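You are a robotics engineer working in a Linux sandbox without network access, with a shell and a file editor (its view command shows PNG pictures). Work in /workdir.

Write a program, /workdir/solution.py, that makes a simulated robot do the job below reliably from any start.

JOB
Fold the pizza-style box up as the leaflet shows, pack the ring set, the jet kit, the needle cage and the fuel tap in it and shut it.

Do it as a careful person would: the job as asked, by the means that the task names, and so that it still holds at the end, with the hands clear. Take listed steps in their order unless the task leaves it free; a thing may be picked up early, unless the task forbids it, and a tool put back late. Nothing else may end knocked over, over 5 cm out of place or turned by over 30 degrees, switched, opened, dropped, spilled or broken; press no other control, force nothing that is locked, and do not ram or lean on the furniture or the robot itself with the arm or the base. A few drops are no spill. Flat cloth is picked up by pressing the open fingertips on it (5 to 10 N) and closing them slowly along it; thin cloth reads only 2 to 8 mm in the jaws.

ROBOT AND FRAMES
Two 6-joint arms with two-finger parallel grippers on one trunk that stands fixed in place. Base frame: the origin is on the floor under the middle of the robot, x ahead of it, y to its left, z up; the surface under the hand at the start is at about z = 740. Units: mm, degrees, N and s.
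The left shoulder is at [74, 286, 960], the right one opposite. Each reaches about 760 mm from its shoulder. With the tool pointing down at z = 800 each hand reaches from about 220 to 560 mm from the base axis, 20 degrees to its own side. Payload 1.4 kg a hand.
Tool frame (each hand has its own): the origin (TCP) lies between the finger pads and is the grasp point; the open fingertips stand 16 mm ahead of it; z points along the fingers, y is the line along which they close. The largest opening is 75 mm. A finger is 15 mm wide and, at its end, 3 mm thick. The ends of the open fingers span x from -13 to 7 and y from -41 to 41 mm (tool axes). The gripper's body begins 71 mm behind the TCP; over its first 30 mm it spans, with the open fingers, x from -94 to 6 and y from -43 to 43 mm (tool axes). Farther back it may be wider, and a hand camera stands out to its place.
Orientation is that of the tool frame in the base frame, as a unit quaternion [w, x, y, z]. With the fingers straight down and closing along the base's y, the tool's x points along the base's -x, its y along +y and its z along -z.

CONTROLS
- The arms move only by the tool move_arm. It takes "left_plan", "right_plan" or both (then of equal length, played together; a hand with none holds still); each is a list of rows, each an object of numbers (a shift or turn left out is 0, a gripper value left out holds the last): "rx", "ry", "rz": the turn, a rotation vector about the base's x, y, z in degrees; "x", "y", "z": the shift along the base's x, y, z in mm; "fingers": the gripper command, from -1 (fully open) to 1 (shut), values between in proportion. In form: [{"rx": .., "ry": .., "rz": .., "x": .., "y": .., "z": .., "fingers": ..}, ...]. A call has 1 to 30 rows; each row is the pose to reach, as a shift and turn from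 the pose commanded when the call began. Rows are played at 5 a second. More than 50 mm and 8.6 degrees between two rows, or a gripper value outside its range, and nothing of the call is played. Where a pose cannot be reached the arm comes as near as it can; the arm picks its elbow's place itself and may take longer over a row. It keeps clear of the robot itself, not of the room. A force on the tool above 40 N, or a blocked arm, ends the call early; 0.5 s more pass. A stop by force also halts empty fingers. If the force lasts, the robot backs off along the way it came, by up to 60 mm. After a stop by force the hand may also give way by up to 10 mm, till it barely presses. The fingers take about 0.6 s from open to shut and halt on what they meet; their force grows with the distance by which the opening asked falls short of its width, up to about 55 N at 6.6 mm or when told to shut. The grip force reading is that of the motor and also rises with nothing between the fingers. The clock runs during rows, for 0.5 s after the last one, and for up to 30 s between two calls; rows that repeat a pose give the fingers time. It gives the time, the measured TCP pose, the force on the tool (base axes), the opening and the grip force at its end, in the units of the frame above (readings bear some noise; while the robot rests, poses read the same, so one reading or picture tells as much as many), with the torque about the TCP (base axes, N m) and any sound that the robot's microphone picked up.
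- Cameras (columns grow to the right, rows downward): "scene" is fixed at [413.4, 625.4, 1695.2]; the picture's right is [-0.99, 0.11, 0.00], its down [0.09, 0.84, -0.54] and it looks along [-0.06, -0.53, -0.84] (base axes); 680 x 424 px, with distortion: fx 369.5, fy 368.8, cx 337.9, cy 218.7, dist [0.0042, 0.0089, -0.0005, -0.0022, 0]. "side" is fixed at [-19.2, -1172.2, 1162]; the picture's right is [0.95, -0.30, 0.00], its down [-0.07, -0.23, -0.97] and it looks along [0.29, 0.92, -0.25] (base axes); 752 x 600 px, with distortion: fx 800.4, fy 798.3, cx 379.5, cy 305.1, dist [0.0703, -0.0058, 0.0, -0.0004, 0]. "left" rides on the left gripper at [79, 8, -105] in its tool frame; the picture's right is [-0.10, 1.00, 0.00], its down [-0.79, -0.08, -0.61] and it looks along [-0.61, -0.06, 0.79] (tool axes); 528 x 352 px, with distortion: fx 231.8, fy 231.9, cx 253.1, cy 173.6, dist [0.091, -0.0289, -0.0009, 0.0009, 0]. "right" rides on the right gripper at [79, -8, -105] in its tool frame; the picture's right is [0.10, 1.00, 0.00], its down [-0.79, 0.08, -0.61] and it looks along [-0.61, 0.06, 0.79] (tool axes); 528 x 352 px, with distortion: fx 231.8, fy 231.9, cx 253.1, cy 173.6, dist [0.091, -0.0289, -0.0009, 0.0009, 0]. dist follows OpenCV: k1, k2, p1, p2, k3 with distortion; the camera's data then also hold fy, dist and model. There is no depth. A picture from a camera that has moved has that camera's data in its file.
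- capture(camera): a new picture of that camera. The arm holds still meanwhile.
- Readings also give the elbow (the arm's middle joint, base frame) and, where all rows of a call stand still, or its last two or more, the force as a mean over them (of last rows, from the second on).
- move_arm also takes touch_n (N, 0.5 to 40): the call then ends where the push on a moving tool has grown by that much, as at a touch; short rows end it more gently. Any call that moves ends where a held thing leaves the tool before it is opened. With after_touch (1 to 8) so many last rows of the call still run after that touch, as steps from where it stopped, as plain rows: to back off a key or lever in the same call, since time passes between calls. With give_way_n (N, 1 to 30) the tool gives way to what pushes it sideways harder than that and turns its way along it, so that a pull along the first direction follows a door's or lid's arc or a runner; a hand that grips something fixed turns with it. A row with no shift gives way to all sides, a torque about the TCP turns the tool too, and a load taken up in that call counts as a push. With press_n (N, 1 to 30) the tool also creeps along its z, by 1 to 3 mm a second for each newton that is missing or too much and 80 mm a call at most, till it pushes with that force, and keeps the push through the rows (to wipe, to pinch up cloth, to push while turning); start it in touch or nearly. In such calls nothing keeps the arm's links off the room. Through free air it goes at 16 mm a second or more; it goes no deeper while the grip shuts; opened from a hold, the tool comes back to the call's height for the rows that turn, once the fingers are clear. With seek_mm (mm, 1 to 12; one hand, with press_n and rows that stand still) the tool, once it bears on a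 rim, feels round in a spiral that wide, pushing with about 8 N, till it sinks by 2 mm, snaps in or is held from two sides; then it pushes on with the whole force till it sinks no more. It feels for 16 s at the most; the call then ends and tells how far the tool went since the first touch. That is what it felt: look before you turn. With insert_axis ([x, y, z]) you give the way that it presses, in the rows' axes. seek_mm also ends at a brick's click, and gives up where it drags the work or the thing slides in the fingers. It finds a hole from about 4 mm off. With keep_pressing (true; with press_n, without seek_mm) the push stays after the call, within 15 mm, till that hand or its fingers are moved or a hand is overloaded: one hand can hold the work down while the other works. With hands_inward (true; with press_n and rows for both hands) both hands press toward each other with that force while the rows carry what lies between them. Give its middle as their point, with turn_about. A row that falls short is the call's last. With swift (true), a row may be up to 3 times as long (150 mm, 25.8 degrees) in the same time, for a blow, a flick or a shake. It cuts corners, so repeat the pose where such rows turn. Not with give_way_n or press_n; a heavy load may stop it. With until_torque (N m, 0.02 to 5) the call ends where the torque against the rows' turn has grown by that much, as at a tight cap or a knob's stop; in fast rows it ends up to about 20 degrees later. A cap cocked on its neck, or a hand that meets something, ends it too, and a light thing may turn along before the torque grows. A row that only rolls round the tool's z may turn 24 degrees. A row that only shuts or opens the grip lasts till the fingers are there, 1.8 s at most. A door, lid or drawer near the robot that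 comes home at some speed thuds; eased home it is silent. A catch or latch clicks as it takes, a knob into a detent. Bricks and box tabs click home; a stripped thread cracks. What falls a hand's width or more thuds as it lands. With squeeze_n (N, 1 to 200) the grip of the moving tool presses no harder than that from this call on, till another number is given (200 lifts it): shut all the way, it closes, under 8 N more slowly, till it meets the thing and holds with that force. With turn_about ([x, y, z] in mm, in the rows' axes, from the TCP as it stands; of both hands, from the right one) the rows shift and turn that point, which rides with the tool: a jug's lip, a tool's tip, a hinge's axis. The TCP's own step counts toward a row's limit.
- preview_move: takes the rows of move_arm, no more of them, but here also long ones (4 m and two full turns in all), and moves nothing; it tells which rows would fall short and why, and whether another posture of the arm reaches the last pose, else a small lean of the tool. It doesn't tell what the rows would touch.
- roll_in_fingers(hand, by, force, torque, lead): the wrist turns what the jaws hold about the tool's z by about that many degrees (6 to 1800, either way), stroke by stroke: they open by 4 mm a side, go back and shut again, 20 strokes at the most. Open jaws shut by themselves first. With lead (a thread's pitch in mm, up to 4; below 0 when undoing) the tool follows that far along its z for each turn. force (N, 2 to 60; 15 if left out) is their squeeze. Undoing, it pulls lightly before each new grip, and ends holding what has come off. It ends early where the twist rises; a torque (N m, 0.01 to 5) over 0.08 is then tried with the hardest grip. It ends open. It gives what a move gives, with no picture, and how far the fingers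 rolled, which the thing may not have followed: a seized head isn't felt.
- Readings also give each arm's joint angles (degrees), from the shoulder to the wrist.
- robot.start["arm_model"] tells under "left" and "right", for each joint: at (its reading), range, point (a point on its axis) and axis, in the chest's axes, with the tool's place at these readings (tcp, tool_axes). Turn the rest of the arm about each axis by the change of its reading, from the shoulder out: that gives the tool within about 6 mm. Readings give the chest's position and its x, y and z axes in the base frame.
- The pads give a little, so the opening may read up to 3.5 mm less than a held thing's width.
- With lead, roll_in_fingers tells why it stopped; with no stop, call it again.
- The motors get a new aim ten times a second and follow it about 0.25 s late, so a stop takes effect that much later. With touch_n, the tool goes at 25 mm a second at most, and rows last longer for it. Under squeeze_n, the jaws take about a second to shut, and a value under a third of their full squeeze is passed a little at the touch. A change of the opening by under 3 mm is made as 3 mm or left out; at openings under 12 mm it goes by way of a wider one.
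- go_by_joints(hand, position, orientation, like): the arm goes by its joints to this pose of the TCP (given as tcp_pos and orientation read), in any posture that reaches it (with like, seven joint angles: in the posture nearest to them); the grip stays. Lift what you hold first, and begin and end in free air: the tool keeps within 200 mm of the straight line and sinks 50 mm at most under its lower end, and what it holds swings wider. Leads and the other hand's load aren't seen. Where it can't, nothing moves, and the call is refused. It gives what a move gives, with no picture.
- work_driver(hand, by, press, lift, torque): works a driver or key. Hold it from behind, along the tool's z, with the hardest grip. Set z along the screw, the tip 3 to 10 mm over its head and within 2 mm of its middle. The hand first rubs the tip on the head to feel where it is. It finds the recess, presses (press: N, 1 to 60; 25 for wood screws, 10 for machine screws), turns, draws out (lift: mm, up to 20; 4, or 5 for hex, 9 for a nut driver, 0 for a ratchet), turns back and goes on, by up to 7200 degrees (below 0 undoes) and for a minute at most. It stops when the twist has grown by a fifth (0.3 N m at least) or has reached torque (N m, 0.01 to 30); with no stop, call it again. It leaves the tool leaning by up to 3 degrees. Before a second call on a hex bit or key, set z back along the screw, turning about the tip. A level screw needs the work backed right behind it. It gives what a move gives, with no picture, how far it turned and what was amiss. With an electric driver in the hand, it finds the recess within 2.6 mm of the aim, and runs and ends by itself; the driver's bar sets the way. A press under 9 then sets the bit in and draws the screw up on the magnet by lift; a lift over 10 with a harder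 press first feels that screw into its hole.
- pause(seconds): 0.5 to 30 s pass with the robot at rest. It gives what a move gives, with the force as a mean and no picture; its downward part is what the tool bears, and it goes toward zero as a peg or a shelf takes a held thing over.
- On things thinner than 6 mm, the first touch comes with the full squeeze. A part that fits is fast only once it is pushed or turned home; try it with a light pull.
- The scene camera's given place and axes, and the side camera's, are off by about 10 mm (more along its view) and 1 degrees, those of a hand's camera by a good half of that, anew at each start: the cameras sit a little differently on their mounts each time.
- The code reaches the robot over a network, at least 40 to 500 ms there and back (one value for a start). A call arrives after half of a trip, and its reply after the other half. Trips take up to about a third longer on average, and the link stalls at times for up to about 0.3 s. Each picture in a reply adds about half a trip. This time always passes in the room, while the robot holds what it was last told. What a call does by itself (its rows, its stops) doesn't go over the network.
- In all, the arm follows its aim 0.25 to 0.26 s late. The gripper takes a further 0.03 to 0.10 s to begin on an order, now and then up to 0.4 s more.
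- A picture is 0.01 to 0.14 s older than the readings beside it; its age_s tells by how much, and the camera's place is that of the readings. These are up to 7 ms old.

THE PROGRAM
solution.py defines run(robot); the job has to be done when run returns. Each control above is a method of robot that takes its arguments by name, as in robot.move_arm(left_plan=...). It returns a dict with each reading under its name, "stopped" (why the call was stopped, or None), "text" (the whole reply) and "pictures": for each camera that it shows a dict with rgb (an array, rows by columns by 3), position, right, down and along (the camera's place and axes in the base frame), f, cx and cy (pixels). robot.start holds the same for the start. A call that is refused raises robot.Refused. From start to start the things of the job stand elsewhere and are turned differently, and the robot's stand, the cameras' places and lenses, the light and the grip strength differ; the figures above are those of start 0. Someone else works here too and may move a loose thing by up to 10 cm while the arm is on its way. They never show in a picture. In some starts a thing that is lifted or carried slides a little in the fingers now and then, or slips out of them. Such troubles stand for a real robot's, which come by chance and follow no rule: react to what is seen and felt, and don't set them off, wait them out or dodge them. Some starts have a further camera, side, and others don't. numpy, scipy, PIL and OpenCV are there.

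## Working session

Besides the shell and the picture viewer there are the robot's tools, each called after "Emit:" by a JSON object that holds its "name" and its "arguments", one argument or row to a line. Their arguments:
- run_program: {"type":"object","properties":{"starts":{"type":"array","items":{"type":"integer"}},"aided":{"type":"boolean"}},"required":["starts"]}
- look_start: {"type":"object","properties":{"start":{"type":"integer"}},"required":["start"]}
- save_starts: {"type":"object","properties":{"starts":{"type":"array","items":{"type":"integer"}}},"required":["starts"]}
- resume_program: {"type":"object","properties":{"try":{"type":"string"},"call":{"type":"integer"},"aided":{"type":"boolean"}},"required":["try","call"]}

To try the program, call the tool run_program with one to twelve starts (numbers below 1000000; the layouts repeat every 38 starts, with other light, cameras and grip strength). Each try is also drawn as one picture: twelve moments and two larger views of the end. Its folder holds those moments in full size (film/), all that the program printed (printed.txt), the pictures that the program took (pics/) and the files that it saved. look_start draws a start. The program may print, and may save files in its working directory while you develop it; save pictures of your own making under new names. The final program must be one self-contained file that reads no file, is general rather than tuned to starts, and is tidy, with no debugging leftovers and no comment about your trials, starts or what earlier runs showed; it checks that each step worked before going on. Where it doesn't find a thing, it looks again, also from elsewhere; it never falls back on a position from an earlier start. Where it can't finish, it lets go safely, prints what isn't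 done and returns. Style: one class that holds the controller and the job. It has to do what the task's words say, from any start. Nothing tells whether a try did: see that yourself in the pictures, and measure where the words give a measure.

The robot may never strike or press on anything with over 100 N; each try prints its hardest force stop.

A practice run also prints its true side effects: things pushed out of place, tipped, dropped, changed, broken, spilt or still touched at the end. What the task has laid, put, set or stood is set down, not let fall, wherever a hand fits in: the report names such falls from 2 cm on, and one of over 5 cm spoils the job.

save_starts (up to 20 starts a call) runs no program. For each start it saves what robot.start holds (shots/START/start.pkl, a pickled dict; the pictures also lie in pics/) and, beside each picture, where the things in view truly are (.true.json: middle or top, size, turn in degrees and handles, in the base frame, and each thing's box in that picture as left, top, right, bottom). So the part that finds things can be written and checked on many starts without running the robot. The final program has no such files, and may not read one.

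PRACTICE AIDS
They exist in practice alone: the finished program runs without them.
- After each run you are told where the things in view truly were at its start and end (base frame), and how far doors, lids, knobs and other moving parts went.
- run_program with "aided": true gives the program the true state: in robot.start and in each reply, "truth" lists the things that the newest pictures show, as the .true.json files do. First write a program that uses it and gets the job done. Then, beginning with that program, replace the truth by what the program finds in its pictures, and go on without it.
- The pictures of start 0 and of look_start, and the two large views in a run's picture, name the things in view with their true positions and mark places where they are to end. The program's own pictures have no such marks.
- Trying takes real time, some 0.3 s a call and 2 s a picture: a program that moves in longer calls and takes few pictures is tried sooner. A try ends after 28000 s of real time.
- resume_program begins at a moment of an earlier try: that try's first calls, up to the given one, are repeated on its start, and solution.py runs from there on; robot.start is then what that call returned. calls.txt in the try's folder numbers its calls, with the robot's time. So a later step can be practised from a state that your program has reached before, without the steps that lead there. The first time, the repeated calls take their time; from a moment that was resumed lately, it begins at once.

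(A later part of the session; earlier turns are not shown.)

```bash
cd /workdir; ls; ls src; wc -l src/*.py dev.py; ls runs | tail -20
```

```text
__pycache__
build.sh
core.py
dev.py
ed.py
geo0.py
lg.sh
lib.py
mont.py
pics
rect0.py
rect1.py
runs
shots
show.sh
sim.py
sol.py
solution.py
src
src_old1
start0
t_ekf.py
t_env.py
t_fing.py
t_fing2.py
t_fit.py
t_give.py
t_heel.py
t_id.py
t_id2.py
t_id3.py
t_id4.py
t_id5.py
t_it.py
t_map.py
t_map2.py
t_pose.py
t_prev.py
t_prev2.py
t_reach.py
t_srv.py
t_str.py
t_tab.py
v
vis.py
a_model.py
b_vision.py
c_control.py
d_look.py
e_fold.py
f_consts.py
g_front.py
h_lid.py
i_parts.py
j_job.py
old_e_fold.txt
old_iron.txt
  217 src/a_model.py
  215 src/b_vision.py
  268 src/c_control.py
  181 src/d_look.py
  295 src/e_fold.py
   17 src/f_consts.py
   95 src/g_front.py
   96 src/h_lid.py
  152 src/i_parts.py
   49 src/j_job.py
   88 dev.py
 1673 total
062_start40
062_start42
062_start45
062_start46
062_start48
062_start50
062_start53
062_start56
062_start62
062_start68
063_start0
063_start1
063_start12
063_start15
063_start2
063_start3
063_start30
063_start4
063_start5
063_start8
```

```bash
cd /workdir; cat src/a_model.py src/f_consts.py src/j_job.py
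```

```text
"""Folds a pizza-style box from its flat blank, packs four small parts in it and shuts it.

Lengths are in mm, angles in degrees, forces in N. The box frame has its origin on the table under
the middle of the box's floor, X to the box's right, Y toward its lid and Z up.
"""
from functools import partial
from itertools import product

import cv2
import numpy as np
from scipy.spatial.distance import cdist
from scipy.spatial.transform import Rotation


def vec(*values):
    return np.array(values, float)


def unit(v):
    return v / np.linalg.norm(v, axis=-1, keepdims=True)


def sin(a):
    return np.sin(np.radians(a))


def cos(a):
    return np.cos(np.radians(a))


def atan(y, x):
    return np.degrees(np.arctan2(y, x))


def rx(a):
    return np.array([[1, 0, 0], [0, cos(a), -sin(a)], [0, sin(a), cos(a)]])


def ry(a):
    return np.array([[cos(a), 0, sin(a)], [0, 1, 0], [-sin(a), 0, cos(a)]])


def rz(a):
    return np.array([[cos(a), -sin(a), 0], [sin(a), cos(a), 0], [0, 0, 1]])


def turn(v):
    """The matrix of a rotation vector."""
    return Rotation.from_rotvec(v, degrees=True).as_matrix()


def turn_of(R):
    return Rotation.from_matrix(R).as_rotvec(degrees=True)


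# ---------------------------------------------------------------- the robot

TABLE = 740.0
UP = vec(0, 0, 1)
DOWN = np.diag([-1.0, 1.0, -1.0])
HANDS = ("left", "right")
SIDE = {"left": 1, "right": -1}
OTHER = {"left": "right", "right": "left"}
UPPER_ARM, FOREARM, FOREARM_BEND, WRIST, TOOL = 264.0, 252.3, 13.77, 73.7, vec(44.4, 0, 166.6)
LIMITS = np.array([[-148, 173], [-88, 118], [2, 175], [-88, 88], [2, 178], [-118, 118]], float)
FRICTION = vec(0.38, 0.45, 0.85, 0.9, 0.77, 0.76)   # how far each joint trails its command, unloaded
SAG = vec(0, -0.12, -0.18, -0.12, 0, 0)
SLACK = vec(0.165, 0.08, 0, 0, 0, 0)                # how far each link trails its joint's reading
STIFFNESS = vec(62, 62, 62, 10, 10, 6)              # N m / rad
CROSSBAR = vec(-75, -420, 770), vec(170, 420, 835)
OPEN, TIP = 75.0, 16.3

# A finger in slices: tool z, least tool x, thickness. Its face at tool x = 6 is flat.
FINGER = np.array([(16.3, -4.6, 3), (10, -11, 4), (-4, -22, 6), (-20, -34, 11.5), (-40, -58, 20), (-62, -94, 24)])
HOUSING = np.array([[(-94, -45, -101), (6, 45, -71)], [(62, -30, -135), (102, 30, -95)], [(-76, -32, -175), (-12, 32, -101)],
                    [(6, -15, -135), (62, 15, -105)]], float)
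BALLS = np.array([(0, 0, 0, 12), (-15, 30, -45, 30), (-15, -30, -45, 30), (-62, 0, -80, 48), (-20, 0, -85, 45),
                  (85, 0, -112, 30), (35, 0, -125, 20), (-44, 0, -130, 38), (-44, 0, -167, 42)], float)


def forward(hand, q):
    """The tool's place and axes, and each joint's place and axis."""
    s = SIDE[hand]
    foot, R = vec(60, 300 * s, 960), rz(-s * q[0])
    shoulder, level = foot + 20 * R[:, 0], R[:, 1]
    elbow = shoulder + UPPER_ARM * (R @ ry(q[1]))[:, 2]
    wrist = elbow + FOREARM * (R @ ry(q[1] + q[2] - FOREARM_BEND))[:, 2]
    R = R @ ry(q[1] + q[2] + q[3])
    knuckle, across = wrist + WRIST * R[:, 2], -s * R[:, 0]
    R = R @ rx(s * (90 - q[4])) @ rz(-s * q[5])
    return (knuckle + R @ TOOL, R, np.array([foot, shoulder, elbow, wrist, knuckle, knuckle]),
            np.array([-s * UP, level, level, level, across, -s * R[:, 2]]))


def inverse(hand, p, R):
    """The joint angles for a tool pose, and the room that they leave to the joints' ends."""
    s = SIDE[hand]
    d = p - R @ TOOL - vec(60, 300 * s, 960)
    yaw = atan(d[1], d[0])
    M = rz(-yaw) @ R
    swing, pitch = -atan(M[1, 2], np.hypot(M[0, 2], M[2, 2])), atan(M[0, 2], M[2, 2]) % 360
    M = (ry(pitch) @ rx(swing)).T @ M
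    a, b = np.hypot(d[0], d[1]) - 20 - WRIST * sin(pitch), d[2] - WRIST * cos(pitch)
    bend = np.degrees(np.arccos(np.clip((a * a + b * b - UPPER_ARM ** 2 - FOREARM ** 2) / (2 * UPPER_ARM * FOREARM), -1, 1)))
    q2, q3 = atan(a, b) - atan(FOREARM * sin(bend), UPPER_ARM + FOREARM * cos(bend)), bend + FOREARM_BEND
    q = vec(-s * yaw, q2, q3, pitch - q2 - q3, 90 - s * swing, -s * atan(M[1, 0], M[0, 0]))
    stretch = (bend - 20) / 2 - max(0, np.hypot(a, b) - UPPER_ARM - FOREARM)
    return q, min((q - LIMITS[:, 0]).min(), (LIMITS[:, 1] - q).min(), stretch)


def hand_points(width):
    """Points on the hand's surface in the tool frame; the first eight are the fingertips' corners."""
    pts = [(x, s * (width / 2 + t), z) for z, least, thick in FINGER for s in (-1, 1)
           for x, t in ((6, 0), (6, thick), (least, 0), (least, min(thick, 8)))]
    return np.array(pts + [corner for block in HOUSING for corner in product(*block.T)])


def fingertip(R, way, width=0.0, finger=0, deep=False):
    """The corner of the fingertips (of finger -1 or 1; if deep, of their last 20 mm) that lies farthest along a way."""
    corners = hand_points(width)[{-1: slice(0, 4), 0: slice(0, 24 if deep else 8), 1: slice(4, 8)}[finger]]
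    reach = corners @ R.T @ way
    weight = np.exp(2 * (reach - reach.max()))
    return weight @ corners / weight.sum()


def balls(hand, q):
    """Centres and radii of balls that cover the hand and the forearm."""
    p, R, joints, _ = forward(hand, q)
    return np.vstack([BALLS[:, :3] @ R.T + p, np.linspace(joints[3], joints[2], 6)]), np.r_[BALLS[:, 3], [40] * 6]


def gap_between(a, b):
    return (np.linalg.norm(a[0][:, None] - b[0], axis=2) - a[1][:, None] - b[1]).min()


def box_distance(points, low, high):
    """Signed distance of points from an upright block."""
    d = np.maximum(low - points, points - high)
    return np.linalg.norm(np.maximum(d, 0), axis=-1) + np.minimum(d.max(-1), 0)


def hand_distance(points, width):
    """About how far points in the tool frame lie from the hand's surface."""
    x, y, z = points[:, 0], abs(points[:, 1]) - width / 2, points[:, 2]
    least, thick = (np.interp(-z, -FINGER[:, 0], FINGER[:, i]) for i in (1, 2))
    thick = thick - np.maximum(thick - 8, 0) * np.clip((6 - x) / (6 - least), 0, 1)
    fingers = np.max([x - 6, (least - x) * 0.7, -y, y - thick, z - TIP, -71 - z], 0)
    return np.minimum(fingers, box_distance(points[:, None], HOUSING[:, 0], HOUSING[:, 1]).min(1))


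# ---------------------------------------------------------------- the blank

def mirrored(outline):
    return [(-x, y) for x, y in outline[::-1]]


def symmetric(half):
    return half + mirrored(half)


CARD = 3.0
WALL = [(86.5, -88.3), (136, -88.3), (136, 88.3), (86.5, 88.3)]
FRONT_EAR = [(89.3, -88.3), (89.3, -146.7), (123, -146.7), (133.5, -128), (133.5, -88.3)]
BACK_EAR = [(89.3, 88.3), (133.5, 88.3), (133.5, 124), (123, 143), (89.3, 143)]
WING = [(82, 144), (91, 146.7), (100, 153), (110, 166), (122.5, 188), (122.5, 288.5), (82, 305)]
SLOT = [(29, -86.8), (66, -86.8), (66, -82.6), (29, -82.6)]
SLOTS = SLOT, mirrored(SLOT)
# name: the panel that it hangs on, the middle and the axis of its crease, its outline when flat
PANELS = {
    "floor": (None, (0, 0), (1, 0), symmetric([(86.5, -91.6), (86.5, 91.6)])),
    "left side": ("floor", (-86.5, 0), (0, 1), mirrored(WALL)),
    "right side": ("floor", (86.5, 0), (0, -1), WALL),
    "left front ear": ("left side", (-111.4, -88.3), (-1, 0), mirrored(FRONT_EAR)),
    "right front ear": ("right side", (111.4, -88.3), (-1, 0), FRONT_EAR),
    "left back ear": ("left side", (-111.4, 88.3), (1, 0), mirrored(BACK_EAR)),
    "right back ear": ("right side", (111.4, 88.3), (1, 0), BACK_EAR),
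    "front wall": ("floor", (0, -91.6), (-1, 0), symmetric([(88, -140.6), (88, -91.6)])),
    "wall top": ("front wall", (0, -140.6), (-1, 0), symmetric([(84, -147.4), (84, -140.6)])),
    "inner wall": ("wall top", (0, -147.4), (-1, 0),
                   symmetric([(30.5, -193), (32, -195.8), (63, -195.8), (64.5, -193), (81, -193), (84, -147.4)])),
    "back wall": ("floor", (0, 91.6), (1, 0), symmetric([(88, 91.6), (88, 140.5)])),
    "lid": ("back wall", (0, 140.5), (1, 0), symmetric([(82, 140.5), (82, 313)])),
    "left lid wing": ("lid", (-82, 238), (0, 1), mirrored(WING)),
    "right lid wing": ("lid", (82, 238), (0, -1), WING),
    "lid flap": ("lid", (0, 313), (1, 0), symmetric([(78, 313), (66, 352.5)])),
}
NAMES = list(PANELS)
CREASES = NAMES[1:]
OUTLINES = [np.array(panel[3], float) for panel in PANELS.values()]
LOW = np.array([(*outline.min(0), 0) for outline in OUTLINES])
HIGH = np.array([(*outline.max(0), CARD) for outline in OUTLINES])


def frames(angles):
    """Each panel's axes and shift in the box frame, for these angles of the creases."""
    axes, shifts = [np.eye(3)], [np.zeros(3)]
    for name, R in zip(CREASES, turn([vec(*PANELS[name][2], 0) * angles.get(name, 0) for name in CREASES])):
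        c, i = vec(*PANELS[name][1], CARD / 2), NAMES.index(PANELS[name][0])
        axes.append(axes[i] @ R)
        shifts.append(shifts[i] + axes[i] @ (c - R @ c))
    return np.array(axes), np.array(shifts)


def crease(name, angles):
    """A crease's middle, its axis, the way that its panel lies when flat and the way that it rises."""
    parent, middle, axis, _ = PANELS[name]
    R, shift = (part[NAMES.index(parent)] for part in frames(angles))
    along, up = R @ vec(*axis, 0), R[:, 2]
    return R @ vec(*middle, CARD / 2) + shift, along, np.cross(up, along), up


def lineage(name):
    return [name] + lineage(PANELS[name][0]) if name in CREASES else []


CARRIED_BY = np.array([[c in lineage(name) for c in CREASES] for name in NAMES])


HOLD, PRESS = 13.0, 21.0
# Per panel: the width of a strip before it and how far that leads, its length, and the places along the crease where it may be taken.
STRADDLE = {**dict.fromkeys(("left side", "right side"), (0, 0, 49.5, (-60, -30, 0, 30, 60))), "wall top": (6.8, 0, 45.6, (-20, 0, 20)),
            "front wall": (8, 40, 49, (-20, -10, 0, 10, 20)), "lid flap": (0, 0, 39.5, (-35, 0, 35)),
            **dict.fromkeys(("left lid wing", "right lid wing"), (0, 0, 40.5, (-30, 0, 30)))}
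HEEL, HEEL_LEAN = vec(-94, 0, -62), 24     # the edge of the gripper's body that presses on the front wall, and the lean that takes

SURE = 0.68                                 # the fit from which a part counts as found
# Where the left and the right hand look at the table from: place and roll.
STANCES = (((250, 210, 1000, 0), (250, -260, 1000, 0)), ((400, 120, 950, -30), (420, -230, 930, 20)), ((330, 330, 960, 20), (330, -380, 940, -15)))
# Ways to lift a flat panel: the inner fingertip's distance from the crease, the tool's tilt, its push inward, and where the load lies.
STYLES = ((52, -2.4, 0, (0.18, 0.3)), (14, -3, 0, (0.18, 0.3)), (14, -3, 4, (0.18, 0.3)), (52, -2.4, 4, (0.2, 0.3, 0.4)))
PAD = vec(-3, 0, 7)                         # the middle of what the fingers hold a part with
# Where the box is best worked on, near to and far from the robot.
STATIONS = {"front": ((365, -55, 10), (445, -145, -6)), "back": ((380, 85, -6), (445, 140, 1)), "lid": ((380, 10, -8), (445, 0, -8))}
FRONT = ("front wall", "wall top", "inner wall", "left front ear", "right front ear")

    # ------------------------------------------------------------ the job

    def fold_sides(self):
        sides = ["left side", "right side"][::1 if self.state[0] > 385 else -1]
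        try:
            self.fold_flat(sides[0], 77)
        except Unfinished:
            sides.reverse()
            self.fold_flat(sides[0], 77)
        self.slide(self.station("front"))
        self.fold_flat(sides[1], 77)

    def turn_front_ears(self):
        self.slide(self.station("front"))
        for ear in ("right front ear", "left front ear"):
            self.turn_ear(ear, 72, 100)

    def fold_front(self):
        self.fold_flat("wall top", 24)
        self.slide(self.station("front"))
        self.roll_front()

    def turn_back_ears(self):
        self.slide(self.station("back"))
        for ear in ("right back ear", "left back ear"):
            self.turn_ear(ear, 86, 100)

    def fold_wings(self):
        for name, goal in (("lid flap", 80), ("left lid wing", 90), ("right lid wing", 90)):
            self.fold_flat(name, goal)

    def lift_lid(self):
        self.slide(self.station("lid"))
        self.raise_lid()
        self.stand_lid()

    def pack_parts(self):
        for name in PARTS:
            self.pack(name)

    def retire(self):
        self.let_go()
        for hand in HANDS:
            self.park(hand)

    def steps(self):
        return [self.survey, self.clear_way, self.fold_sides, self.turn_front_ears, self.fold_front, self.turn_back_ears,
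                self.fold_wings, self.lift_lid, self.pack_parts, self.shut, self.retire]
```

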